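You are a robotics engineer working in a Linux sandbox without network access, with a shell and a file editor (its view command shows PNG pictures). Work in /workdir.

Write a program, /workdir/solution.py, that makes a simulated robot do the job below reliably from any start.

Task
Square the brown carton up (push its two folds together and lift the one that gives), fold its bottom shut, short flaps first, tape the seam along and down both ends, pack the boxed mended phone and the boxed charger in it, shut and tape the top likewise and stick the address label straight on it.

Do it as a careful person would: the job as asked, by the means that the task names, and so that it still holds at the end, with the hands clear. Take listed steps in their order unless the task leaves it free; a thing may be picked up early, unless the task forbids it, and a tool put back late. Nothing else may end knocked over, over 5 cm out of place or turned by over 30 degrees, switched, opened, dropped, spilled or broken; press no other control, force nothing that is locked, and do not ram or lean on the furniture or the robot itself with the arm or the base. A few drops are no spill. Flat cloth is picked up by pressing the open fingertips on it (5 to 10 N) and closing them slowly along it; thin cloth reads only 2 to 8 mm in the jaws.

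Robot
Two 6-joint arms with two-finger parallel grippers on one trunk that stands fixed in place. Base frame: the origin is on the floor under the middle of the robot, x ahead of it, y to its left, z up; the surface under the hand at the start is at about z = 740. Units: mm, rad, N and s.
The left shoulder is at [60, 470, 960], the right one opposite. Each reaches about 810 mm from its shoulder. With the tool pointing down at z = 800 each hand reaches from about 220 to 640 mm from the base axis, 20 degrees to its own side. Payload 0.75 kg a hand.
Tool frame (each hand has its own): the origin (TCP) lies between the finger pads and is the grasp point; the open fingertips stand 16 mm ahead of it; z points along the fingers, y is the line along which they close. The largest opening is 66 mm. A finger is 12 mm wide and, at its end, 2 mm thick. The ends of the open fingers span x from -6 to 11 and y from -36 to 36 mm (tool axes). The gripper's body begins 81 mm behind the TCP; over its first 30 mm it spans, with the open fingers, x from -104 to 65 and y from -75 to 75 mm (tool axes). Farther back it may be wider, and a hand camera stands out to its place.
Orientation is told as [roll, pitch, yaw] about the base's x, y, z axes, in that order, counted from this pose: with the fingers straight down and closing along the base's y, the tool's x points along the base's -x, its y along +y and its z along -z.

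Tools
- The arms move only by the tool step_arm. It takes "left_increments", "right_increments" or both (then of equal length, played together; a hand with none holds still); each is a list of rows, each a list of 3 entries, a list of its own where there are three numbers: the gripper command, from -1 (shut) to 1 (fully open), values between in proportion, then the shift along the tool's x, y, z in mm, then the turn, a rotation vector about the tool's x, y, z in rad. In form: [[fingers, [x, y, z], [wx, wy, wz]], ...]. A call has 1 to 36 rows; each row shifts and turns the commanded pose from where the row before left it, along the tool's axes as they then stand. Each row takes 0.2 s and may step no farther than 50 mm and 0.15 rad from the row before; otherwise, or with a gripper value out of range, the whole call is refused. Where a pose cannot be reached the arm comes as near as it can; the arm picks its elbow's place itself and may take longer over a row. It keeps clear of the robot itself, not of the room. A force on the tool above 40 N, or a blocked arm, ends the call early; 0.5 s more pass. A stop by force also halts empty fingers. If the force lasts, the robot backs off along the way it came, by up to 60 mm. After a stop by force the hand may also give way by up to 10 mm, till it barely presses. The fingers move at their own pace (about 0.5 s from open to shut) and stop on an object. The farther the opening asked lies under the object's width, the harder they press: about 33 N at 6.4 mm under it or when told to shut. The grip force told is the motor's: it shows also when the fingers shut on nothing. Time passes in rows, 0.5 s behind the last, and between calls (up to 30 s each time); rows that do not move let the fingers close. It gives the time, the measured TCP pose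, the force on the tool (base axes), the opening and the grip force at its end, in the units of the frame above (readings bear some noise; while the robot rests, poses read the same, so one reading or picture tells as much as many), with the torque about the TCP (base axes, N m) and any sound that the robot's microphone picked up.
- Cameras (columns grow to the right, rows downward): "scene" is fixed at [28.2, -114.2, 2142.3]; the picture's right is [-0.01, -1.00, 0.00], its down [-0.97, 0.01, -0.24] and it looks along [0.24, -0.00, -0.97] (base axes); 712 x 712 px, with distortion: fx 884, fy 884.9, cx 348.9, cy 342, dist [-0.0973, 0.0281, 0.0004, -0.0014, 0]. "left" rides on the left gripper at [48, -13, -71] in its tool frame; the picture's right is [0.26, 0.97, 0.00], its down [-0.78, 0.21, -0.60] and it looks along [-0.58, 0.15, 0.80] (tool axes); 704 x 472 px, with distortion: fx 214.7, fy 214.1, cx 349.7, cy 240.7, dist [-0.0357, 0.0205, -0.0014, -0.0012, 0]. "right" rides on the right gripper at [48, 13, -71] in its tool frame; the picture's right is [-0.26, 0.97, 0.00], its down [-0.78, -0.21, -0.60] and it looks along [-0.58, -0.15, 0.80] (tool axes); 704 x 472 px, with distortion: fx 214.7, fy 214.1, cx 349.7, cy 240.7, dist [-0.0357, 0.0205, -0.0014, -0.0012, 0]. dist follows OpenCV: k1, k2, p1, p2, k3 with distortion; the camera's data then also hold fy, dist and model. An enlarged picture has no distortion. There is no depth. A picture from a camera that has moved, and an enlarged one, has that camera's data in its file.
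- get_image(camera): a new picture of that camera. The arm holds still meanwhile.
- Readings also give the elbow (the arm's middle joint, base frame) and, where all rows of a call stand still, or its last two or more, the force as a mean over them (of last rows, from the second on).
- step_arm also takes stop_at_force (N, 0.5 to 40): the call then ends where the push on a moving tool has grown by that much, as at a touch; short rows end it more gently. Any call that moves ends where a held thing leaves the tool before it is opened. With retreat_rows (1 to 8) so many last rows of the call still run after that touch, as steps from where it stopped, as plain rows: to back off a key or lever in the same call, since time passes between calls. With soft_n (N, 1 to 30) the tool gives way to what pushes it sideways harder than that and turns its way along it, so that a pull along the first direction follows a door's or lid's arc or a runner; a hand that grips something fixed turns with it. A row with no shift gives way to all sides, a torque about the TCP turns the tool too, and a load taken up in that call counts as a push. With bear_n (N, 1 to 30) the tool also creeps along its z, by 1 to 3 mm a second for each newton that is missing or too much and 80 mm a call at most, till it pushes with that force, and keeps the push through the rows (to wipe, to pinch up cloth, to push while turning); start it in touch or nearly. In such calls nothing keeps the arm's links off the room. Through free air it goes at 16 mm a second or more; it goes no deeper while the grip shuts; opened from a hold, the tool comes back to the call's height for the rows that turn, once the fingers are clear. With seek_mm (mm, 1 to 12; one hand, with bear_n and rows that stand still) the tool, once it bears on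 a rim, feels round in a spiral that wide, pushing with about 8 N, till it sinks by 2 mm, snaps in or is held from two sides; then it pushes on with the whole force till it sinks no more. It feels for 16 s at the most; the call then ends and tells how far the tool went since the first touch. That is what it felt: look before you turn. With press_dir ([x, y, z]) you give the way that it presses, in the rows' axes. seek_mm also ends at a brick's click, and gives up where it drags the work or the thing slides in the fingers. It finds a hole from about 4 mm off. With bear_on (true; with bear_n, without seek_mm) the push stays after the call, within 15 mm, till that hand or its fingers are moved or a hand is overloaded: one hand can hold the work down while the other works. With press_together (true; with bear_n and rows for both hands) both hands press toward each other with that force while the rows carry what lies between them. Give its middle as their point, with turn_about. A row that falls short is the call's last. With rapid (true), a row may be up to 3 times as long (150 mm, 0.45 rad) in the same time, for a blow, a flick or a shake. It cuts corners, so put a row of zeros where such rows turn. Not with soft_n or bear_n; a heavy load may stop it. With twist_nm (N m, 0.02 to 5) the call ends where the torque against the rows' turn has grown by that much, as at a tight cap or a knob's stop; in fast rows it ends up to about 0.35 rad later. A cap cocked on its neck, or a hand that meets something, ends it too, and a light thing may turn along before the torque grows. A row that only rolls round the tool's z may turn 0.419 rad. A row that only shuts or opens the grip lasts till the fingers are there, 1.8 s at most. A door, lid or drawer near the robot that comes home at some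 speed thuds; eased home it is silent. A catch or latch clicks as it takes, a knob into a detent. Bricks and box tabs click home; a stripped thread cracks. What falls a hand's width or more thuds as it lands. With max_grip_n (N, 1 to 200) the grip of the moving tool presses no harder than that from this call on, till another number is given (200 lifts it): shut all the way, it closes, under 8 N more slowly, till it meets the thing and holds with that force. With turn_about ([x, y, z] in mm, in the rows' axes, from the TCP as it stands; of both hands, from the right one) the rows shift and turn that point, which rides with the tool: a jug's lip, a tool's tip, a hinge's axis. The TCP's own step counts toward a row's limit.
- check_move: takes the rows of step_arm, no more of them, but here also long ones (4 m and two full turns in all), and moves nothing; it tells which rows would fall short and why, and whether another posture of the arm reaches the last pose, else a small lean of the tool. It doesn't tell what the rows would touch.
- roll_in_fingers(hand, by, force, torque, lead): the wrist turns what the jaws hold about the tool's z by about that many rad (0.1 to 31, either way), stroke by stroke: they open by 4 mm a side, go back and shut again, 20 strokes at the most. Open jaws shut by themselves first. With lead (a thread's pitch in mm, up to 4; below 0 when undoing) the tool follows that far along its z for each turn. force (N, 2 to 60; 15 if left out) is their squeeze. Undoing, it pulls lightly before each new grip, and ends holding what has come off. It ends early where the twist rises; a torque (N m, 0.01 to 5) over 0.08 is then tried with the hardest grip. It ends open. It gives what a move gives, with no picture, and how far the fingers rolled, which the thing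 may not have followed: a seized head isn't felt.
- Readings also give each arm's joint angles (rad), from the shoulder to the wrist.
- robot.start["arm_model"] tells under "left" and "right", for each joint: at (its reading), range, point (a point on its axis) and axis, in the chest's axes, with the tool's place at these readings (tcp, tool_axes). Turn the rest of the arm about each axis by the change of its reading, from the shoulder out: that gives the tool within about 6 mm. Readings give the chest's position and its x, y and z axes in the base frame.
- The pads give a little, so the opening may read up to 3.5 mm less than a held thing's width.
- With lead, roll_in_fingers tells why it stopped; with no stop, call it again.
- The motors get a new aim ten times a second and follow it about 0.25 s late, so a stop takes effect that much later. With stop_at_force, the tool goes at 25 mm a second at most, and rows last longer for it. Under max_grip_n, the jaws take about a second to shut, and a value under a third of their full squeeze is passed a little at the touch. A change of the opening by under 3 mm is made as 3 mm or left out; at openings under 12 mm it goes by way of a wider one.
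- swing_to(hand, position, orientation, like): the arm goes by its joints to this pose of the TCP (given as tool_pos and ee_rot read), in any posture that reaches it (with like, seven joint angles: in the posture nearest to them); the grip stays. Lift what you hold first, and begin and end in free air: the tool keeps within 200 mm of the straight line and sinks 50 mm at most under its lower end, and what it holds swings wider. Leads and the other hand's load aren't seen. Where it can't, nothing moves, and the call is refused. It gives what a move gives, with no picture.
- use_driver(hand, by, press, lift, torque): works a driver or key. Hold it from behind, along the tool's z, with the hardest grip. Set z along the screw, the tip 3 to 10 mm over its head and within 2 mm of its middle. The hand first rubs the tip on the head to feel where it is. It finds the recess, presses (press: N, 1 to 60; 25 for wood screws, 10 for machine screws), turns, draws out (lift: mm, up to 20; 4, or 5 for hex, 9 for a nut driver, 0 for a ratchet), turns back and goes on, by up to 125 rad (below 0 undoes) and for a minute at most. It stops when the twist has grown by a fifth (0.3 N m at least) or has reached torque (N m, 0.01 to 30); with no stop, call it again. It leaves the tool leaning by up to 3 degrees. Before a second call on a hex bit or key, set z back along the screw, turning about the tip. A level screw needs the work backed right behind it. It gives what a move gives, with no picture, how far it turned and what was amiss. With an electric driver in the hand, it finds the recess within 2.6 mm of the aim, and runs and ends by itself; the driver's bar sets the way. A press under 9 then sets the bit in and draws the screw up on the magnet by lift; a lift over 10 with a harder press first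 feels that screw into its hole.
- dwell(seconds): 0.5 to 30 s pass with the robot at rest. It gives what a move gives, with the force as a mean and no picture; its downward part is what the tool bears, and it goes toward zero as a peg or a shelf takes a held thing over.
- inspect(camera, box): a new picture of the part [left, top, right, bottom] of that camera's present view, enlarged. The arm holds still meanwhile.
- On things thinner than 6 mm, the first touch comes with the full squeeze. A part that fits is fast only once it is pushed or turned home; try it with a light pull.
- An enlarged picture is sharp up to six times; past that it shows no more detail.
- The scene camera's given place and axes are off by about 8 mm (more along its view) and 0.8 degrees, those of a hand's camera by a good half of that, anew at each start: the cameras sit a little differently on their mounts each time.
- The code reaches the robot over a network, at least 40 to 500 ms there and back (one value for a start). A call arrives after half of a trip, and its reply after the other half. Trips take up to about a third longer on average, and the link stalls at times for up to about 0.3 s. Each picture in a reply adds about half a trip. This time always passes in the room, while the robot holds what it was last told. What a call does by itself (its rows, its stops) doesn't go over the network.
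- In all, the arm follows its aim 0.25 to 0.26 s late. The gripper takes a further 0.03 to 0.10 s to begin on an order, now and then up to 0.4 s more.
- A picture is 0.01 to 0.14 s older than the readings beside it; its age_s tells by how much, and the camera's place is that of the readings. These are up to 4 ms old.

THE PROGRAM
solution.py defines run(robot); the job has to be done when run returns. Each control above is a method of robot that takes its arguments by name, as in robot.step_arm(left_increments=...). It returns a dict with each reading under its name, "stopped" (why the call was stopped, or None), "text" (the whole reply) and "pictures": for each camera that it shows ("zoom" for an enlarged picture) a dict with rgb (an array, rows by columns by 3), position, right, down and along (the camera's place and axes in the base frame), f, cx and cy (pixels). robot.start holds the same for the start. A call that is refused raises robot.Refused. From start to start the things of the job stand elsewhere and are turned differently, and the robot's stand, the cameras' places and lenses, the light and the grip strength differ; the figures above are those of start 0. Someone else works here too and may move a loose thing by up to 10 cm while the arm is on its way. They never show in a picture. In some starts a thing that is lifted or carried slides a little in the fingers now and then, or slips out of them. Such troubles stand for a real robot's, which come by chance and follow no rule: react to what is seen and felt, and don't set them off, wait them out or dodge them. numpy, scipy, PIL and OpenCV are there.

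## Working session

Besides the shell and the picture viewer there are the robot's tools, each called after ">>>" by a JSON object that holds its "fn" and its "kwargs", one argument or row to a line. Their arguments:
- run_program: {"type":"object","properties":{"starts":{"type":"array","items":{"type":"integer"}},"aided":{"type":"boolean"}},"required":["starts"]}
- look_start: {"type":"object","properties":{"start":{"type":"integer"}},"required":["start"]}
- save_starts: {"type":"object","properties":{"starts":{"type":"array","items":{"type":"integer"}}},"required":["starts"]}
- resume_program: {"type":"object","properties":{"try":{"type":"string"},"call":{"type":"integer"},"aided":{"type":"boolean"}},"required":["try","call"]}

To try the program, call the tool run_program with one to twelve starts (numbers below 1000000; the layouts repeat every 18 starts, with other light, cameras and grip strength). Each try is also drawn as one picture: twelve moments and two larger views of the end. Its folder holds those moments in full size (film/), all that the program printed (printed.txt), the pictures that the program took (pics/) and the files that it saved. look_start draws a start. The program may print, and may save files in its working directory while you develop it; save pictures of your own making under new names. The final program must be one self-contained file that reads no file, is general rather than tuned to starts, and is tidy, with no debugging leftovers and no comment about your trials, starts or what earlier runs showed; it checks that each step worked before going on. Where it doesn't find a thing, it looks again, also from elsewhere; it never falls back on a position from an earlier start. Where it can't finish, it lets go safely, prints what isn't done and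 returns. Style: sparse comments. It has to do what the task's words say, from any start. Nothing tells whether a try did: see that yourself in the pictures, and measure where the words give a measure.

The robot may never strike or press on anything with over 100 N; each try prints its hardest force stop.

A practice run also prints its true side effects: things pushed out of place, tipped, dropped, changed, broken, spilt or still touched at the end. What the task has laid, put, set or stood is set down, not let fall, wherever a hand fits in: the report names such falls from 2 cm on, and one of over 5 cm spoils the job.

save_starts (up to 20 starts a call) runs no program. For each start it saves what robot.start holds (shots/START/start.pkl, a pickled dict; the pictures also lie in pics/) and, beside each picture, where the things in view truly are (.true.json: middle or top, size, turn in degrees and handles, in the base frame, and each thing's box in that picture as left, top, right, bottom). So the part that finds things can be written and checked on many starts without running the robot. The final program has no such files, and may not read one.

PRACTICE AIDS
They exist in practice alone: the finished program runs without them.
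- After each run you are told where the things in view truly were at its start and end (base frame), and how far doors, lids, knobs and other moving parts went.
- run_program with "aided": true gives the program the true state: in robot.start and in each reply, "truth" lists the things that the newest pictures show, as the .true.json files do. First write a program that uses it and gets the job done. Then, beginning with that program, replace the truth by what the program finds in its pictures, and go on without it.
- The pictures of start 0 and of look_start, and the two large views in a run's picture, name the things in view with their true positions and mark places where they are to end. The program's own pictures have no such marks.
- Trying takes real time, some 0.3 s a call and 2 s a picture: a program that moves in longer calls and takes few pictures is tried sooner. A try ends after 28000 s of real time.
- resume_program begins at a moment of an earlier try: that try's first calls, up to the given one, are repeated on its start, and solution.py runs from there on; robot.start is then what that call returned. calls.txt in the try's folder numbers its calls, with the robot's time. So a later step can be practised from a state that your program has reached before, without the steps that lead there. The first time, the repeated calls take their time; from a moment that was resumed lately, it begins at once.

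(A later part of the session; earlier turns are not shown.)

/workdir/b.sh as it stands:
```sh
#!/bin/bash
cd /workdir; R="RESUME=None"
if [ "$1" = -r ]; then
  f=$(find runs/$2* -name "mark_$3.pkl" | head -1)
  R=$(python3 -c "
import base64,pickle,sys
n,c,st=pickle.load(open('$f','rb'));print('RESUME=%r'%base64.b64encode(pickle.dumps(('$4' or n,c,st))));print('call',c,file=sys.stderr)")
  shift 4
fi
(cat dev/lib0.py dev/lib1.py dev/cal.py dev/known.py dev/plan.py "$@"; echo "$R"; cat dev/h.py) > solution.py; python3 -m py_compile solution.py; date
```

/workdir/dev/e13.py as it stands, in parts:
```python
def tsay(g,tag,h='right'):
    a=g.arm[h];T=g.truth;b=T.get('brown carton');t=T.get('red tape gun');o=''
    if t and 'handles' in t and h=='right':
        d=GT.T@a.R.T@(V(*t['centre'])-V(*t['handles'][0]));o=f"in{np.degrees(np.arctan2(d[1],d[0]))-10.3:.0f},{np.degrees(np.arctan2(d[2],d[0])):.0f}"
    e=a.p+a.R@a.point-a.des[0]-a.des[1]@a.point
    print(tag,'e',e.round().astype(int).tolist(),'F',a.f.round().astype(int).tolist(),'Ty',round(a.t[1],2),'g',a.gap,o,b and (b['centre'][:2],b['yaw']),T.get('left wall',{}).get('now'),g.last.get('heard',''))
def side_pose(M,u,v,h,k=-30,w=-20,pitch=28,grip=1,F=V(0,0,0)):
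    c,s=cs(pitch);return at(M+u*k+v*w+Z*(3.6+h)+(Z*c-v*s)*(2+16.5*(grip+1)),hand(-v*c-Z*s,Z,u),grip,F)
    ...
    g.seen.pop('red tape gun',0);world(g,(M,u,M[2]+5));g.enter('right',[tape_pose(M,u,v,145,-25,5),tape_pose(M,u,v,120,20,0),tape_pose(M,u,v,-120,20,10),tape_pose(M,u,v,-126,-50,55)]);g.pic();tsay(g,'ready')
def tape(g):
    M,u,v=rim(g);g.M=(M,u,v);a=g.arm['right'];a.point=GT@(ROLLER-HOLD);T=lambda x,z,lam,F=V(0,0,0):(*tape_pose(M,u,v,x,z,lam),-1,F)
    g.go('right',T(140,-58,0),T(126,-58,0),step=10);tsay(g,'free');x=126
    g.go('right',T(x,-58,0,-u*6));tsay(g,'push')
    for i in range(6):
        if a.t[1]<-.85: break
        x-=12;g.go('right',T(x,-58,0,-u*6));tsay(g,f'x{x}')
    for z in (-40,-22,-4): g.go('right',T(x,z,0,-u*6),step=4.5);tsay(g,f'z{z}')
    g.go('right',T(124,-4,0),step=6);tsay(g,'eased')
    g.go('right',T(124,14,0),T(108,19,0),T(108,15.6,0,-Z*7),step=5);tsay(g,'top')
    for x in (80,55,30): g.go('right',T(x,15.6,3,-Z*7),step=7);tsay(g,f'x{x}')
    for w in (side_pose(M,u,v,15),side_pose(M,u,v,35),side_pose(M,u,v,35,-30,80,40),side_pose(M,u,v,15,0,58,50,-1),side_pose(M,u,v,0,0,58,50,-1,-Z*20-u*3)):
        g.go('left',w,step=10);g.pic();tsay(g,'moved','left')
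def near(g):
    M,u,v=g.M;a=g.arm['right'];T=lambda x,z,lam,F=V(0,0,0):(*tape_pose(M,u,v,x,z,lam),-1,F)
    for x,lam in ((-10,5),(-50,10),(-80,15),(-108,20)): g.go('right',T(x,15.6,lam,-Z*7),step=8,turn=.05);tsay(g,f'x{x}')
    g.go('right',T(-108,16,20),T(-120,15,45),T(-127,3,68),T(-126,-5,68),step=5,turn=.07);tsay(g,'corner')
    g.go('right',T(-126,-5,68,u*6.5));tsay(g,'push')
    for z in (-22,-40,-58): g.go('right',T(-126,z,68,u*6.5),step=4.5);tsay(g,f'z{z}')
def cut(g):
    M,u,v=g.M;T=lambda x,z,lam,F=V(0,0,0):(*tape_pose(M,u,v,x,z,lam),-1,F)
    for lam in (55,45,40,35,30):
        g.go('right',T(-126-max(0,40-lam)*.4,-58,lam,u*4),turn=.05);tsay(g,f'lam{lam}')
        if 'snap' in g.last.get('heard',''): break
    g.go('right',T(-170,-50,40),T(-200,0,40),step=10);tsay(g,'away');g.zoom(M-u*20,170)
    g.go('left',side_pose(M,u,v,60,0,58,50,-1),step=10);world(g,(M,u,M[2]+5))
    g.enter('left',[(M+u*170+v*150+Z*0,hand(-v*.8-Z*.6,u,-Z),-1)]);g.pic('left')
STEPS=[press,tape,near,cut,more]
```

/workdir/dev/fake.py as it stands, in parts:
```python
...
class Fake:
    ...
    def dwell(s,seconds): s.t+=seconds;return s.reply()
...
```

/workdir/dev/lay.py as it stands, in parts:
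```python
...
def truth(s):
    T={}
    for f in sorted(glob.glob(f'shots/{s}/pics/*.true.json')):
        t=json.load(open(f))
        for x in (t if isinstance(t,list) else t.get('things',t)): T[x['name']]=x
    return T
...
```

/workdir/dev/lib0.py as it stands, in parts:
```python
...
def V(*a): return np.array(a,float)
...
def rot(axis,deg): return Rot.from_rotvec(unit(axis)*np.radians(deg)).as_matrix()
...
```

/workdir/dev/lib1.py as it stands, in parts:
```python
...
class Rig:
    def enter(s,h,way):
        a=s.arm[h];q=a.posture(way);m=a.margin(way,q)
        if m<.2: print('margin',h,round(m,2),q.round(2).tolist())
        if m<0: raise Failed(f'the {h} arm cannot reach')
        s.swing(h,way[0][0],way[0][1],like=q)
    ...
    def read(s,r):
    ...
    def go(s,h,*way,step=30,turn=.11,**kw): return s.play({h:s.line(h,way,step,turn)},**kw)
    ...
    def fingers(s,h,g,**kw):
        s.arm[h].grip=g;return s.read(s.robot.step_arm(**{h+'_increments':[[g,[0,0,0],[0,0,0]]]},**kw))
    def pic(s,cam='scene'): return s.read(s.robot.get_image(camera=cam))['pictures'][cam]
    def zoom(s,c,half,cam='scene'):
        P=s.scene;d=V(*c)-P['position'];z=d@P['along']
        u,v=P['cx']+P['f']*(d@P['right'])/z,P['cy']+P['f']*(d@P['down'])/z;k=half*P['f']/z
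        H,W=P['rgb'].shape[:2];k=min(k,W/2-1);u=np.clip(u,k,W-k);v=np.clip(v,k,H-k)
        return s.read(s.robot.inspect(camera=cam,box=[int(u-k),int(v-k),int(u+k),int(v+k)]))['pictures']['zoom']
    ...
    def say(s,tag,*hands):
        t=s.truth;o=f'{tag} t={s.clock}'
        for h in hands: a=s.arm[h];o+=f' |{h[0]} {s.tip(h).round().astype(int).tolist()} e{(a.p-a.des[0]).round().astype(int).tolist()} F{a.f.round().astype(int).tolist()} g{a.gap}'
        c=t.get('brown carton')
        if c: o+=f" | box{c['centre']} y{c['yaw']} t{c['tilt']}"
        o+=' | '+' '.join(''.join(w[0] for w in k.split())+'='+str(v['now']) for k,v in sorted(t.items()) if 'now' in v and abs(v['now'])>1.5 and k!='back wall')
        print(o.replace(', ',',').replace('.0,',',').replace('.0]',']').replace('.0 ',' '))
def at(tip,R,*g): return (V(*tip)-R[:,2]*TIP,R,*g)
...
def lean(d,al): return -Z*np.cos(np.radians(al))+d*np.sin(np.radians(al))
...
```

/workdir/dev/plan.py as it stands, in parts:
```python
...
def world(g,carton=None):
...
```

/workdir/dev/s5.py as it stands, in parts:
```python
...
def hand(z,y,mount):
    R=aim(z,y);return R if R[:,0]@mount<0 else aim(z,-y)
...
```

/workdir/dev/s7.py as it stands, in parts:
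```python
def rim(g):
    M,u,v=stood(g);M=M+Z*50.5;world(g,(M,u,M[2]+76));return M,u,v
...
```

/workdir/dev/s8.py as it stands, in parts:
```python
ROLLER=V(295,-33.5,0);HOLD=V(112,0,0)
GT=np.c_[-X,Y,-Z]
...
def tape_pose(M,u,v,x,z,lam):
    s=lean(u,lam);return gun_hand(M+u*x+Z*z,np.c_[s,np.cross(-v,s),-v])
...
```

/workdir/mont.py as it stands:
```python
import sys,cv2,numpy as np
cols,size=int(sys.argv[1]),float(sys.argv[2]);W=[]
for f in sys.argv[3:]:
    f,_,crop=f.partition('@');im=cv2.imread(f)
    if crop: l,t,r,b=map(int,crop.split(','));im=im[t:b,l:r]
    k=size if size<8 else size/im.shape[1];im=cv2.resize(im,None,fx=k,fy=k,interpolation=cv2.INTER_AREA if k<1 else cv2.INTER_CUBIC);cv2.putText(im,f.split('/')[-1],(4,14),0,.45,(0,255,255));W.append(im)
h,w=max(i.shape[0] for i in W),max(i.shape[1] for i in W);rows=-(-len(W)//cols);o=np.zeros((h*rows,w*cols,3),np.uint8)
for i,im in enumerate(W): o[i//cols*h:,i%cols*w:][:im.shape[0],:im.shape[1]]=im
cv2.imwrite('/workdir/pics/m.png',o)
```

View /workdir/pics/m.png

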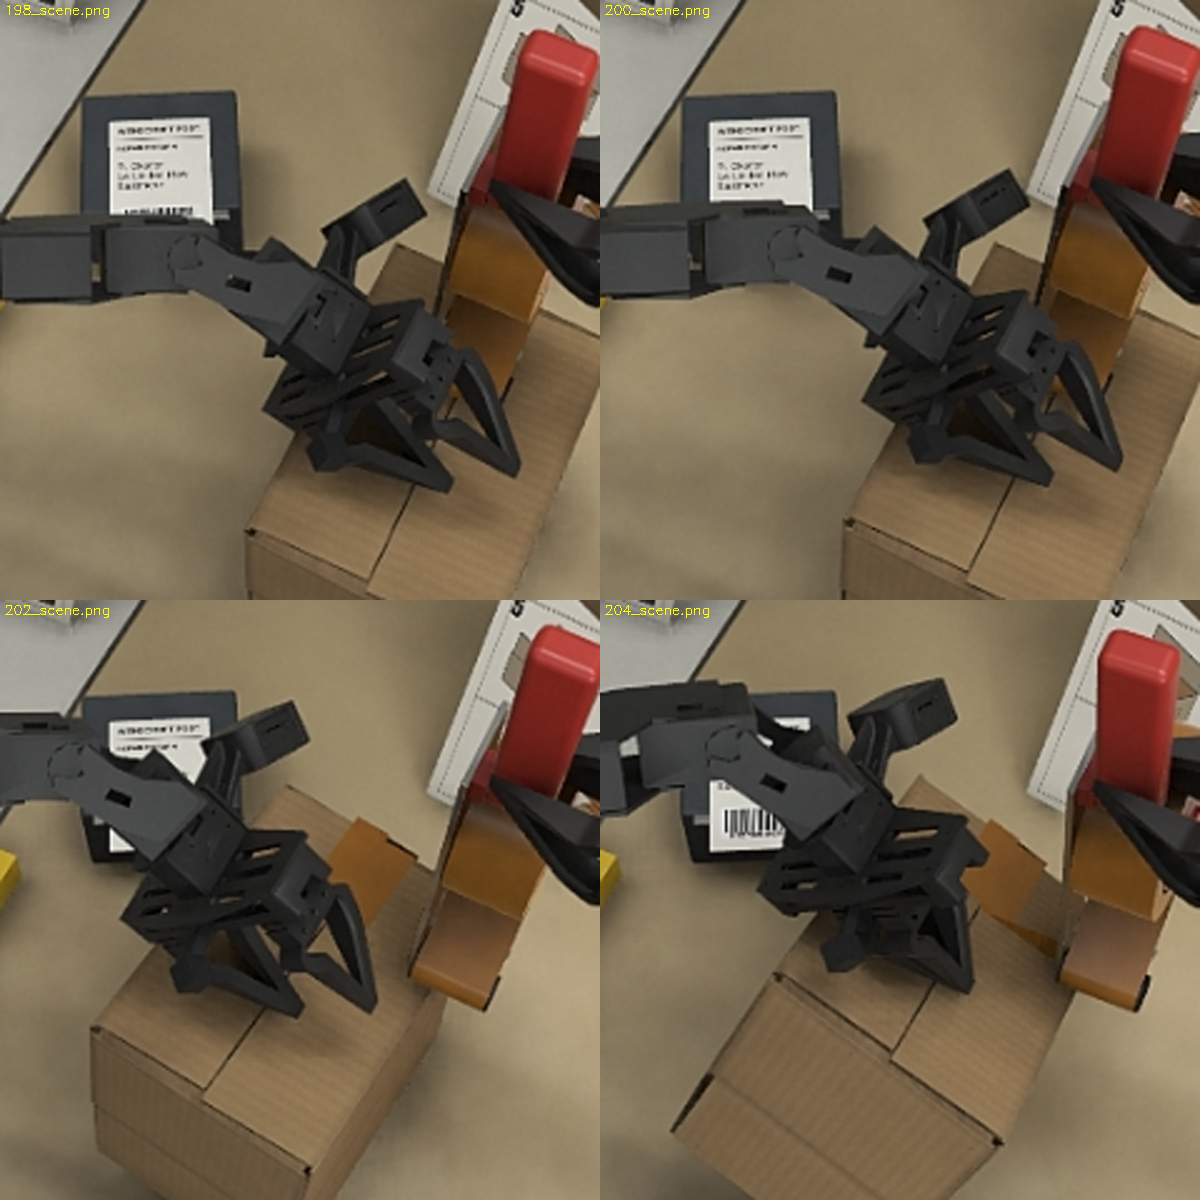

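```bash
cd /workdir && cat > dev/e14.py <<'E'
def probe(g):
    M,u,v=rim(g);l=g.arm['left'];g.go('left',(l.des[0]+Z*50,));g.pic();tsay(g,'off','left')
    def two(h,F=V(0,0,0)): return at(M-u*40+v*50+Z*(3.6+h),hand(lean(-v,42),u,v),1,F)
    def shut(h,F=V(0,0,0)): return side_pose(M,u,v,h,-10,52,50,-1,F)
    def flat72(h,F=V(0,0,0)): return side_pose(M,u,v,h,-72,F=F)
    def flat30(h,F=V(0,0,0)): return side_pose(M,u,v,h,-20,F=F)
    for f,Fs in ((shut,(15,25)),(two,(15,25)),(flat72,(12,16,20)),(flat30,(8,12,16,20))):
        g.go('left',f(40))
        for F in Fs:
            g.go('left',f(5),f(0,-Z*F),step=10);dwell(g,15);tsay(g,f'{f.__name__} {F}','left')
            g.go('left',f(0),f(35),step=10);dwell(g,1);g.pic();tsay(g,'   up','left')
            if g.truth['brown carton']['centre'][2]>868 or l.p[2]<l.des[0][2]-15: return
STEPS=[probe]
E
./b.sh -r 044 more probe dev/s1.py dev/s3.py dev/s4.py dev/s5.py dev/s7.py dev/s8.py dev/e13.py dev/e14.py
python3 dev/fake.py "tsay=gsay=lambda *a:0" probe
```

```text
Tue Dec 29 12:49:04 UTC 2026
== probe cpu1 240s [l gun -22@25] [r gun -29@1]call 200
```

>>> {"fn": "resume_program", "kwargs": {
  "try": "044_start17",
  "call": 200,
  "aided": true
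}}

```text
start 17: the program ran to its end; ended at 583 s after 37 calls; force stops 0; side effects: ship carton front bottom is still touched; ship gun is still touched; picture: runs/047_start17/film.png
truly, at the start (base frame, mm): brown carton middle [435.0, -138.0, 742.0], turned -92.0 degrees; boxed mended phone middle [252.0, 91.0, 765.0], turned -98.0 degrees; brown carton inside top [390.0, -136.0, 818.0], turned -92.0 degrees; boxed charger middle [347.0, 77.0, 755.0], turned 167.0 degrees; address label middle [523.0, 110.0, 815.0], turned -62.0 degrees; brown carton back wall middle [430.0, -288.0, 751.0], turned to 178.0 degrees (shut 90.0, open 0.0); brown carton back bottom flap middle [341.0, -285.0, 751.0], turned to 0.0 degrees (shut 90.0, open 0.0); brown carton back top flap middle [518.0, -291.0, 751.0], turned to 0.0 degrees (shut 90.0, open 0.0); brown carton front bottom flap middle [346.0, -135.0, 742.0], turned to 0.0 degrees (shut 90.0, open 0.0); brown carton left wall middle [436.0, -103.0, 748.0], turned to 2.0 degrees (shut 90.0, open 0.0); brown carton left bottom flap middle [351.0, -100.0, 748.0], turned to 0.0 degrees (shut 90.0, open 0.0); brown carton front top flap middle [523.0, -141.0, 742.0], turned to 0.0 degrees (shut 90.0, open 0.0); brown carton left top flap middle [521.0, -106.0, 748.0], turned to 0.0 degrees (shut 90.0, open 0.0); label feeder middle [546.0, 122.0, 777.0], turned -62.0 degrees; red tape gun middle [394.0, -521.0, 769.0], turned 10.0 degrees; leaflet middle [716.0, -282.0, 873.0], turned -97.0 degrees
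truly, at the end (base frame, mm): brown carton middle [381.0, -239.0, 898.0], turned 1.0 degrees; boxed mended phone middle [273.0, 216.0, 765.0], turned 0.0 degrees; brown carton inside top [380.0, -165.0, 946.0], turned 1.0 degrees; boxed charger middle [401.0, 220.0, 755.0], turned 180.0 degrees; address label middle [524.0, 110.0, 815.0], turned -62.0 degrees; brown carton left bottom flap middle [310.0, -168.0, 947.0], turned to 93.1 degrees (shut 90.0, open 0.0); red tape gun middle [129.0, -172.0, 1067.0], turned -2.0 degrees; brown carton front bottom flap middle [381.0, -204.0, 950.0], turned to 90.3 degrees (shut 90.0, open 0.0); brown carton left wall middle [271.0, -165.0, 903.0], turned to 87.5 degrees (shut 90.0, open 0.0); brown carton back bottom flap middle [386.0, -127.0, 954.0], turned to 90.3 degrees (shut 90.0, open 0.0); brown carton right bottom flap middle [457.0, -162.0, 946.0], turned to 93.2 degrees (shut 90.0, open 0.0); brown carton back wall middle [385.0, -86.0, 906.0], turned to 92.5 degrees (shut 90.0, open 0.0); brown carton left top flap middle [271.0, -160.0, 818.0], turned to 1.2 degrees (shut 90.0, open 0.0); brown carton front top flap middle [380.0, -234.0, 809.0], turned to 1.3 degrees (shut 90.0, open 0.0); brown carton right wall middle [495.0, -160.0, 901.0], turned to 87.5 degrees (shut 90.0, open 0.0); brown carton back top flap middle [383.0, -82.0, 817.0], turned to 0.8 degrees (shut 90.0, open 0.0)
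truly, parts that move: brown carton back wall turns from 90 (shut) to 0 (open) degrees: 178 at the start, 92.4 to 178 on the way, 92.5 at the end; brown carton back bottom flap turns from 90 (shut) to 0 (open) degrees: 0 at the start, 0 to 90.4 on the way, 90.3 at the end; brown carton back top flap turns from 90 (shut) to 0 (open) degrees: 0 at the start, 0 to 0.8 on the way, 0.8 at the end; brown carton front bottom flap turns from 90 (shut) to 0 (open) degrees: 0 at the start, 0 to 90.4 on the way, 90.3 at the end; brown carton left wall turns from 90 (shut) to 0 (open) degrees: 2 at the start, 2 to 87.6 on the way, 87.5 at the end; brown carton left bottom flap turns from 90 (shut) to 0 (open) degrees: 0 at the start, 0 to 93.2 on the way, 93.1 at the end; brown carton front top flap turns from 90 (shut) to 0 (open) degrees: 0 at the start, -0.8 to 3 on the way, 1.3 at the end; brown carton left top flap turns from 90 (shut) to 0 (open) degrees: 0 at the start, 0 to 1.2 on the way, 1.2 at the end
off e [2, 2, 0] F [-1, 2, -3] Ty -0.04 g 0.0  ([382.0, -239.0], 1.0) 87.5 
shut 15 e [0, 2, -2] F [1, -2, 14] Ty 0.04 g 0.0  ([382.0, -239.0], 1.0) 87.5 
   up e [3, 1, 0] F [0, -1, -3] Ty -0.12 g 0.0  ([382.0, -240.0], 1.0) 87.5 
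shut 25 e [2, 3, -2] F [3, -2, 18] Ty -0.09 g 0.0  ([382.0, -237.0], 1.0) 87.5 
   up e [3, 1, -1] F [0, 2, -3] Ty -0.03 g 0.0  ([382.0, -239.0], 1.0) 87.5 
two 15 e [-2, -1, 0] F [1, -1, 15] Ty -0.17 g 66.0  ([382.0, -239.0], 1.0) 87.5 
   up e [-1, -1, 0] F [2, 0, -5] Ty -0.03 g 66.0  ([382.0, -239.0], 1.0) 87.5 
two 25 e [-2, 1, 0] F [3, -3, 20] Ty -0.3 g 66.0  ([382.0, -237.0], 1.0) 87.6 
   up e [-1, -1, 1] F [0, -2, -3] Ty -0.03 g 66.0  ([382.0, -239.0], 1.0) 87.6 
flat72 12 e [-1, 0, -3] F [2, -2, 11] Ty 0.0 g 64.3  ([382.0, -239.0], 1.0) 87.5 
   up e [-2, -2, 0] F [0, 1, -3] Ty -0.04 g 66.0  ([382.0, -239.0], 1.0) 87.5 
flat72 16 e [-1, 0, -4] F [1, 0, 13] Ty 0.02 g 64.1  ([382.0, -240.0], 1.0) 87.5 
   up e [-2, -2, -4] F [1, -5, -3] Ty 0.05 g 66.0  ([381.0, -239.0], 1.0) 87.5
```

```bash
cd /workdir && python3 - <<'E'
s=open('dev/e13.py').read()
a=s.index('def side_pose');b=s.index('def tape')
s=s[:a]+'''def hold_pose(M,u,v,h,k=-45,w=0,az=-37,F=V(0,0,0)):
    d=rot(Z,az)@u;return at(M+u*k+v*w+Z*(7+h),hand(lean(d,38),np.cross(Z,d),Z),1,F)
def press(g):
    g.arm['right'].weight=4.3
    M,u,v=rim(g);g.seen.pop('red tape gun',0);world(g,(M,u,M[2]+50));g.fingers('left',1)
    g.enter('left',[hold_pose(M,u,v,70),hold_pose(M,u,v,0),hold_pose(M,u,v,0,-20,54,-85)]);g.go('left',hold_pose(M,u,v,40),hold_pose(M,u,v,0,F=-Z*17),step=8);tsay(g,'pressed','left');g.say('','left')
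    g.seen.pop('red tape gun',0);world(g,(M,u,M[2]+5));g.enter('right',[tape_pose(M,u,v,145,-25,5),tape_pose(M,u,v,120,20,0),tape_pose(M,u,v,-120,20,10),tape_pose(M,u,v,-126,-50,55)]);g.pic();tsay(g,'ready')
'''+s[b:]
a=s.index("    for w in (side_pose");b=s.index("def near")
s=s[:a]+'''    for w in (hold_pose(M,u,v,25),hold_pose(M,u,v,20,-20,54,-85),hold_pose(M,u,v,0,-20,54,-85,-Z*20-u*3)):
        g.go('left',w,step=10);g.pic();tsay(g,'moved','left')
'''+s[b:]
s=s.replace("side_pose(M,u,v,60,0,58,50,-1)","hold_pose(M,u,v,60,-20,54,-85)").replace("M+u*170+v*150+Z*0,hand(-v*.8-Z*.6,u,-Z)","M+u*170+v*150+Z*10,hand(-v*.8-Z*.6,u,Z)")
s=s.replace("if a.t[1]<-.85","if a.t[1]<-.8")
open('dev/e13.py','w').write(s)
E
./b.sh -r 044 press press dev/s1.py dev/s3.py dev/s4.py dev/s5.py dev/s7.py dev/s8.py dev/e13.py
python3 dev/fake.py "tsay=gsay=lambda *a:0" press tape near cut
```

```text
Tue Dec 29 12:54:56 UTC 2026
margin left -0.16 [-1.27, 1.04, 0.2, 0.38, 1.36, -0.56]
FAILED the left arm cannot reach
== press cpu0 1s 
== tape cpu0 48s [l joints 2@29]
== near cpu0 35s [r joints 8@22]
margin left 0.04 [-0.59, 1.13, 0.4, -0.82, 1.16, 1.19]
== cut cpu0 25s [l joints 1@12] [r joints 10@0]call 122
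```

```bash
cd /workdir && sed -i 's/az=-37,F/az=-42,F/; s/hand(lean(d,38)/hand(lean(d,45)/; s/hold_pose(M,u,v,70)/hold_pose(M,u,v,58)/; s/M+u\*170+v\*150+Z\*10,hand(-v\*.8-Z\*.6,u,Z)/M+u*165+v*160+Z*0,hand(-v*.85-Z*.5,u,Z)/' dev/e13.py && ./b.sh -r 044 press press dev/s1.py dev/s3.py dev/s4.py dev/s5.py dev/s7.py dev/s8.py dev/e13.py
python3 dev/fake.py "tsay=gsay=lambda *a:0" press tape near cut
```

```text
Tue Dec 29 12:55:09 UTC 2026
== press cpu0 26s [r joints 15@9]
== tape cpu0 37s 
== near cpu0 35s [r joints 8@22]
== cut cpu0 25s [l joints 12@13] [r joints 10@0]call 122
```

>>> {"fn": "resume_program", "kwargs": {
  "try": "044_start17",
  "call": 122,
  "aided": true
}}

```text
start 17: the program ran to its end; ended at 438 s after 82 calls; force stops 0; side effects: ship gun is still touched; picture: runs/048_start17/film.png
truly, at the start (base frame, mm): brown carton middle [435.0, -138.0, 742.0], turned -92.0 degrees; boxed mended phone middle [252.0, 91.0, 765.0], turned -98.0 degrees; brown carton inside top [390.0, -136.0, 818.0], turned -92.0 degrees; boxed charger middle [347.0, 77.0, 755.0], turned 167.0 degrees; address label middle [523.0, 110.0, 815.0], turned -62.0 degrees; brown carton back wall middle [430.0, -288.0, 751.0], turned to 178.0 degrees (shut 90.0, open 0.0); brown carton back bottom flap middle [341.0, -285.0, 751.0], turned to 0.0 degrees (shut 90.0, open 0.0); brown carton back top flap middle [518.0, -291.0, 751.0], turned to 0.0 degrees (shut 90.0, open 0.0); brown carton front bottom flap middle [346.0, -135.0, 742.0], turned to 0.0 degrees (shut 90.0, open 0.0); brown carton left wall middle [436.0, -103.0, 748.0], turned to 2.0 degrees (shut 90.0, open 0.0); brown carton left bottom flap middle [351.0, -100.0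, 748.0], turned to 0.0 degrees (shut 90.0, open 0.0); brown carton front top flap middle [523.0, -141.0, 742.0], turned to 0.0 degrees (shut 90.0, open 0.0); brown carton left top flap middle [521.0, -106.0, 748.0], turned to 0.0 degrees (shut 90.0, open 0.0); label feeder middle [546.0, 122.0, 777.0], turned -62.0 degrees; red tape gun middle [394.0, -521.0, 769.0], turned 10.0 degrees; leaflet middle [716.0, -282.0, 873.0], turned -97.0 degrees
truly, at the end (base frame, mm): brown carton middle [277.0, -161.0, 866.0], turned -24.0 degrees; boxed mended phone middle [273.0, 216.0, 765.0], turned 0.0 degrees; brown carton inside top [308.0, -91.0, 911.0], turned -24.0 degrees; boxed charger middle [401.0, 220.0, 755.0], turned 180.0 degrees; address label middle [524.0, 110.0, 815.0], turned -62.0 degrees; red tape gun middle [139.0, -172.0, 1046.0], turned -21.0 degrees; label feeder middle [546.0, 122.0, 777.0], turned -62.0 degrees; brown carton right wall middle [411.0, -136.0, 866.0], turned to 89.1 degrees (shut 90.0, open 0.0); brown carton right bottom flap middle [376.0, -121.0, 911.0], turned to 93.4 degrees (shut 90.0, open 0.0); brown carton back wall middle [340.0, -21.0, 866.0], turned to 90.9 degrees (shut 90.0, open 0.0); brown carton back bottom flap middle [328.0, -49.0, 940.0], turned to 53.4 degrees (shut 90.0, open 0.0); brown carton right top flap middle [411.0, -136.0, 782.0], turned to 0.0 degrees (shut 90.0, open 0.0); brown carton front bottom flap middle [289.0, -133.0, 940.0], turned to 53.3 degrees (shut 90.0, open 0.0); brown carton back top flap middle [340.0, -22.0, 778.0], turned to 1.2 degrees (shut 90.0, open 0.0); brown carton left bottom flap middle [241.0, -62.0, 911.0], turned to 93.1 degrees (shut 90.0, open 0.0); brown carton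 left wall middle [206.0, -46.0, 866.0], turned to 89.1 degrees (shut 90.0, open 0.0)
truly, parts that move: brown carton back wall turns from 90 (shut) to 0 (open) degrees: 178 at the start, 90.9 to 178 on the way, 90.9 at the end; brown carton back bottom flap turns from 90 (shut) to 0 (open) degrees: 0 at the start, 0 to 90.6 on the way, 53.4 at the end; brown carton back top flap turns from 90 (shut) to 0 (open) degrees: 0 at the start, 0 to 4.8 on the way, 1.2 at the end; brown carton front bottom flap turns from 90 (shut) to 0 (open) degrees: 0 at the start, 0 to 90.4 on the way, 53.3 at the end; brown carton left wall turns from 90 (shut) to 0 (open) degrees: 2 at the start, 2 to 89.1 on the way, 89.1 at the end; brown carton left bottom flap turns from 90 (shut) to 0 (open) degrees: 0 at the start, 0 to 93.2 on the way, 93.1 at the end; brown carton front top flap turns from 90 (shut) to 0 (open) degrees: 0 at the start, -0.6 to 0.3 on the way, 0.1 at the end; brown carton left top flap turns from 90 (shut) to 0 (open) degrees: 0 at the start, 0 to 1.2 on the way, 1.2 at the end
7.4 
x102 e [8, -1, -2] F [13, 2, -5] Ty -0.73 g 22.4 in4,4 ([374.0, -238.0], -1.0) 87.4 
x90 e [8, -2, -2] F [13, 0, -6] Ty -0.79 g 23.2 in7,4 ([374.0, -238.0], -1.0) 87.4 
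x78 e [11, -1, -2] F [15, 0, -6] Ty -0.87 g 24.0 in10,3 ([374.0, -238.0], -1.0) 87.4 
z-40 e [9, -2, -4] F [7, 0, -9] Ty -0.95 g 24.0 in11,4 ([374.0, -238.0], -1.0) 87.4 
z-22 e [8, -2, -4] F [6, -1, -9] Ty -0.89 g 24.1 in11,3 ([373.0, -238.0], -1.0) 87.4 
z-4 e [9, -2, -4] F [7, -1, -8] Ty -0.92 g 24.1 in11,3 ([373.0, -238.0], -1.0) 87.4 
eased e [-2, -2, -1] F [-8, -2, -4] Ty 0.1 g 21.7 in2,2 ([373.0, -237.0], -1.0) 87.4 
top e [8, 0, -2] F [4, 1, 2] Ty -0.46 g 21.7 in1,3 ([373.0, -237.0], -1.0) 87.4 rip
x80 e [13, -8, -17] F [14, 1, -5] Ty -0.85 g 23.4 in9,2 ([373.0, -237.0], -1.0) 87.4 
x55 e [16, -9, -17] F [14, 0, -6] Ty -1.05 g 25.4 in15,1 ([373.0, -237.0], -1.0) 87.4 
x30 e [22, -11, -16] F [15, -1, -7] Ty -1.34 g 27.4 in20,1 ([372.0, -238.0], -1.0) 87.4 
moved e [-1, -1, 2] F [-1, 2, -2] Ty 0.03 g 66.0  ([287.0, -226.0], -4.0) 88.7 rip
moved e [-2, -3, 6] F [-7, 5, 2] Ty -0.15 g 66.0  ([278.0, -167.0], -22.0) 88.9 
moved e [-3, 1, 0] F [2, -4, 18] Ty -0.63 g 66.0  ([278.0, -162.0], -22.0) 89.1 
x-10 e [13, -8, -13] F [11, 0, -5] Ty -0.84 g 23.2 in8,3 ([278.0, -162.0], -22.0) 89.1 
x-50 e [20, -11, -9] F [14, -2, -3] Ty -1.05 g 25.8 in17,7 ([278.0, -162.0], -22.0) 89.0 
x-80 e [24, -10, -7] F [13, -4, -3] Ty -1.33 g 27.5 in20,9 ([278.0, -162.0], -22.0) 89.0 
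x-108 e [-4, -5, -11] F [6, 2, -6] Ty 0.17 g 21.8 in-1,11 ([278.0, -161.0], -22.0) 89.0 
corner e [-2, -2, -5] F [-2, 0, 2] Ty 0.4 g 21.8 in-1,11 ([278.0, -161.0], -22.0) 89.0 
push e [1, -4, -5] F [0, 0, -1] Ty 0.38 g 21.8 in-1,11 ([278.0, -161.0], -22.0) 89.0 
z-22 e [3, -5, -4] F [0, 2, -3] Ty 0.35 g 21.8 in-1,10 ([278.0, -161.0], -22.0) 89.0 
z-40 e [3, -5, -4] F [-1, 2, 2] Ty 0.4 g 21.8 in-2,10 ([278.0, -161.0], -22.0) 89.0 
z-58 e [5, -7, -3] F [-1, 2, 1] Ty 0.38 g 21.8 in-1,10 ([278.0, -161.0], -22.0) 89.0 
lam55 e [2, 0, 3] F [0, 0, -12] Ty 0.31 g 21.8 in-1,11 ([278.0, -161.0], -22.0) 89.1 
lam45 e [3, -1, 4] F [0, 0, -10] Ty 0.24 g 21.8 in-1,11 ([278.0, -161.0], -22.0) 89.1 
lam40 e [2, -1, 3] F [-2, 0, -9] Ty 0.38 g 21.8 in-1,12 ([278.0, -161.0], -22.0) 89.1 
lam35 e [3, 0, 3] F [-1, 1, -10] Ty 0.29 g 21.8 in-1,13 ([278.0, -161.0], -22.0) 89.1 
lam30 e [2, 0, 2] F [-5, -3, -3] Ty 0.29 g 21.8 in-1,13 ([278.0, -161.0], -22.0) 89.1 
away e [-3, 0, 1] F [3, 2, -8] Ty 0.29 g 21.8 in-1,14 ([278.0, -161.0], -22.0) 89.1
```

```bash
cd /workdir && head -7 runs/048_start17/printed.txt | cut -c1-200; ls runs/048_start17/pics/*png runs/048_start17/film | tr '\n' ' '; P=$(ls runs/048_start17/pics/*scene.png | tail -5 | head -3); python3 mont.py 3 430 $(for p in $P; do echo $p@250,160,510,420; done) $(for p in $(ls runs/048_start17/film/* | sed -n 7,9p); do echo $p@250,160,510,420; done)
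```

```text
pressed e [-1, 0, 1] F [1, -7, 17] Ty -0.01 g 65.8  ([374.0, -238.0], -1.0) 87.4 
 t=323.3 |l [333,-164,924] e[-1,0,1] F[1,-7,17] g65.8 | box[374,-238,866] y-1 t90 | bbf=90.4 btf=4.5 fbf=90.4 lbf=93.2 lw=87.4 rbf=93.3
ready e [0, 0, -9] F [0, -1, -2] Ty 0.1 g 21.7 in-0,4 ([374.0, -238.0], -1.0) 87.4 
free e [0, 0, -1] F [10, 1, -8] Ty 0.06 g 21.7 in1,4 ([374.0, -238.0], -1.0) 87.4 
push e [-2, 2, -2] F [9, 1, -6] Ty -0.1 g 21.7 in1,4 ([374.0, -238.0], -1.0) 87.4 
x114 e [6, 1, -3] F [13, 2, -6] Ty -0.64 g 21.8 in1,4 ([374.0, -238.0], -1.0) 87.4 
x102 e [8, -1, -2] F [13, 2, -5] Ty -0.73 g 22.4 in4,4 ([374.0, -238.0], -1.0) 87.4 
runs/048_start17/pics/158_right.png runs/048_start17/pics/159_scene.png runs/048_start17/pics/160_scene.png runs/048_start17/pics/176_scene.png runs/048_start17/pics/177_scene.png runs/048_start17/pics/199_scene.png runs/048_start17/pics/201_scene.png runs/048_start17/pics/203_scene.png runs/048_start17/pics/239_zoom.png runs/048_start17/pics/244_left.png  runs/048_start17/film: 00_311s.png 01_312s.png 02_313s.png 03_330s.png 04_337s.png 05_338s.png 06_368s.png 07_372s.png 08_374s.png 09_394s.png 10_416s.png 11_438s.png 
```

View /workdir/pics/m.png

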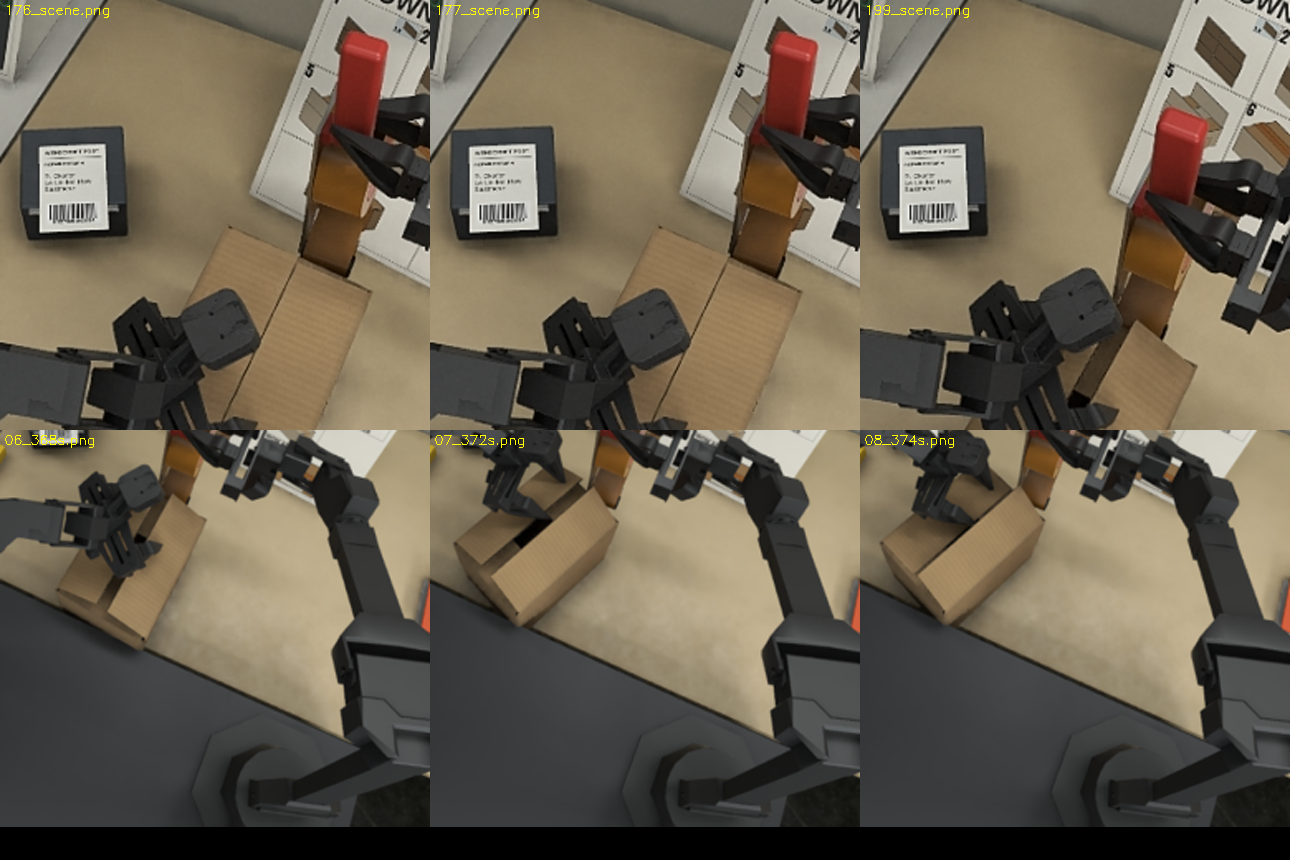

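```bash
cd /workdir; ls runs/04[0-4]*/pics/*right.png; python3 mont.py 2 640 runs/044_start17/pics/155_right.png runs/044_start17/pics/236_right.png $(ls runs/042*/pics/*right.png | tail -1) runs/048_start17/pics/239_zoom.png@0,200,712,712
```

```text
runs/040_start17/pics/157_right.png
runs/040_start17/pics/181_right.png
runs/042_start17/pics/201_right.png
runs/042_start17/pics/205_right.png
runs/044_start17/pics/155_right.png
runs/044_start17/pics/236_right.png
```

View /workdir/pics/m.png

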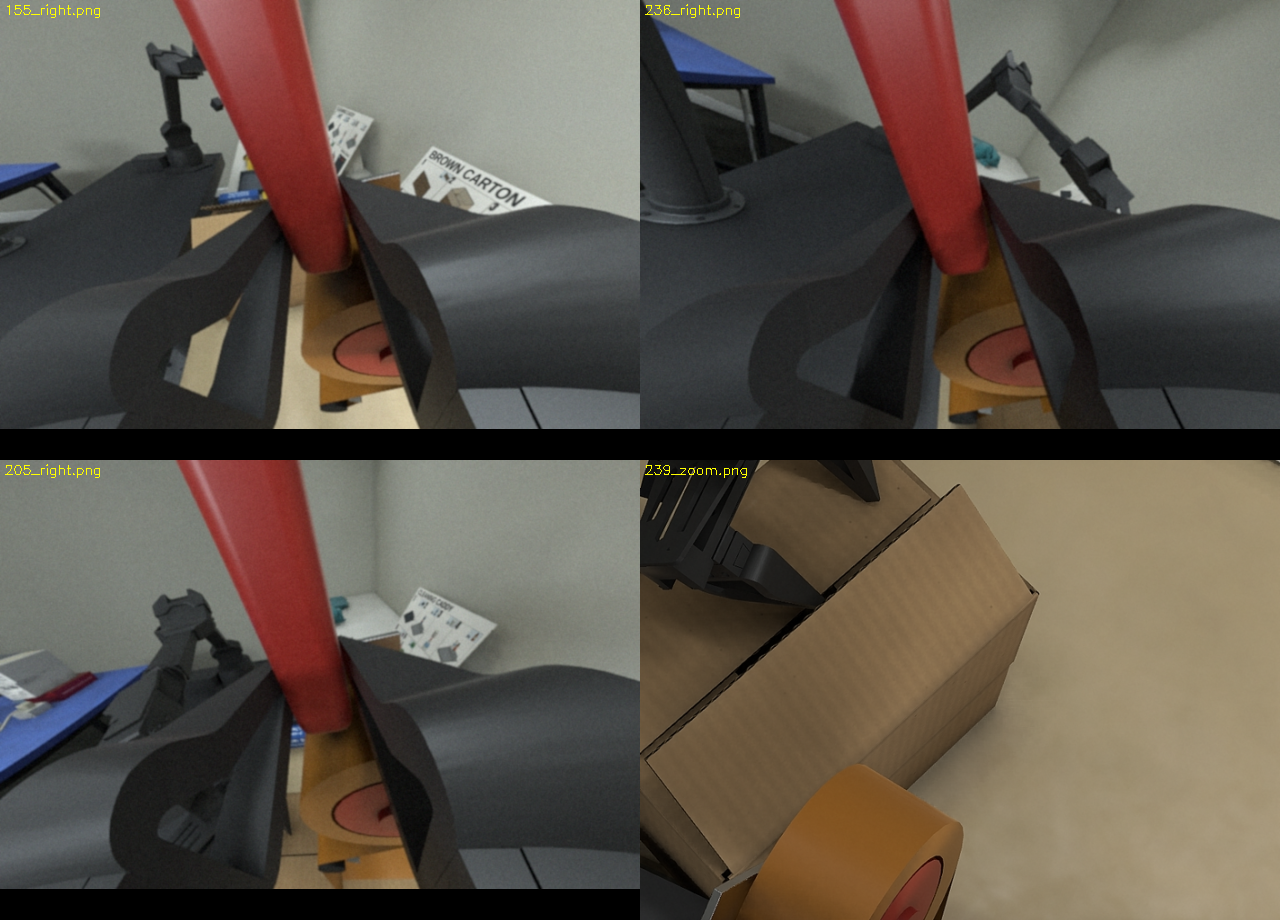

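```bash
cd /workdir && python3 - <<'E'
s=open('dev/e13.py').read()
a=s.index('def tape')
s=s[:a]+'''def in_hand(g):
    a=g.arm['right'];g.pic('right');t=g.truth['red tape gun'];c,h=(a.R.T@(V(*p)-a.p) for p in (t['centre'],t['handles'][0]))
    d=GT.T@(c-h);g.G=GT@rot(Y,-np.degrees(np.arctan2(d[2],d[0])));a.point=c+g.G@(ROLLER-V(153.5,17,0));print('roller in hand',a.point);g.seen.pop('red tape gun',0)
def roller(g,x,z,lam,F=V(0,0,0)):
    M,u,v=g.M;s=lean(u,lam);R=np.c_[s,np.cross(-v,s),-v]@g.G.T;return M+u*x+Z*z-R@g.arm['right'].point,R,-1,F
def tape(g):
    M,u,v=g.M=rim(g);a=g.arm['right'];T=lambda *k:roller(g,*k);in_hand(g)
    g.go('right',T(140,-58,0),T(126,-58,0),step=10);tsay(g,'free');x=114
    g.go('right',T(x,-58,0,-u*6));tsay(g,'push')
    for i in range(4):
        if a.t[1]<-.78: break
        x-=12;g.go('right',T(x,-58,0,-u*6));tsay(g,f'x{x}')
    for z in (-40,-22,-2): g.go('right',T(x,z,0,-u*6),step=5);tsay(g,f'z{z}')
    g.go('right',T(124,0,0),step=6);tsay(g,'eased')
    g.go('right',T(124,24,0),T(108,24,0),T(108,15.6,0,-Z*7),step=5);tsay(g,'top')
    for x in (80,55,30): g.go('right',T(x,15.6,3,-Z*7),step=7);tsay(g,f'x{x}')
    for w in (hold_pose(M,u,v,25),hold_pose(M,u,v,20,-20,54,-85),hold_pose(M,u,v,0,-20,54,-85,-Z*20-u*3)):
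        g.go('left',w,step=10);g.pic();tsay(g,'moved','left')
def near(g):
    M,u,v=g.M;a=g.arm['right'];T=lambda *k:roller(g,*k)
    for x,lam in ((-10,5),(-50,10),(-80,15),(-108,20)): g.go('right',T(x,15.6,lam,-Z*7),step=8,turn=.05);tsay(g,f'x{x}')
    g.go('right',T(-108,17,20),T(-122,17,45),T(-129,3,68),T(-129,-3,68),step=5,turn=.07);tsay(g,'corner');t0=a.t[1];x=-126
    for i in range(6):
        g.go('right',T(x,-3,68,u*6.5));tsay(g,f'push{x}')
        if a.t[1]>t0+.55: break
        x+=4
    for z in (-22,-40,-58): g.go('right',T(x,z,68,u*6.5),step=5);tsay(g,f'z{z}')
def cut(g):
    M,u,v=g.M;T=lambda *k:roller(g,*k)
    for lam in (55,45,40,35,30):
        g.go('right',T(-126-max(0,40-lam)*.4,-58,lam,u*4),turn=.05);tsay(g,f'lam{lam}')
        if 'snap' in g.last.get('heard',''): break
    g.go('right',T(-170,-50,40),T(-200,0,40),step=10);tsay(g,'away')
    g.go('left',hold_pose(M,u,v,40,-20,54,-85),step=10);world(g,(M,u,M[2]+5))
    g.enter('left',[(M+u*165+v*160+Z*0,hand(-v*.85-Z*.5,u,Z),-1)]);g.pic('left');g.zoom(M-u*20,170)
STEPS=[press,tape,near,cut,more]
'''
open('dev/e13.py','w').write(s)
E
./b.sh -r 048 tape tape dev/s1.py dev/s3.py dev/s4.py dev/s5.py dev/s7.py dev/s8.py dev/e13.py
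```

```text
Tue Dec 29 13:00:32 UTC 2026call 139
```

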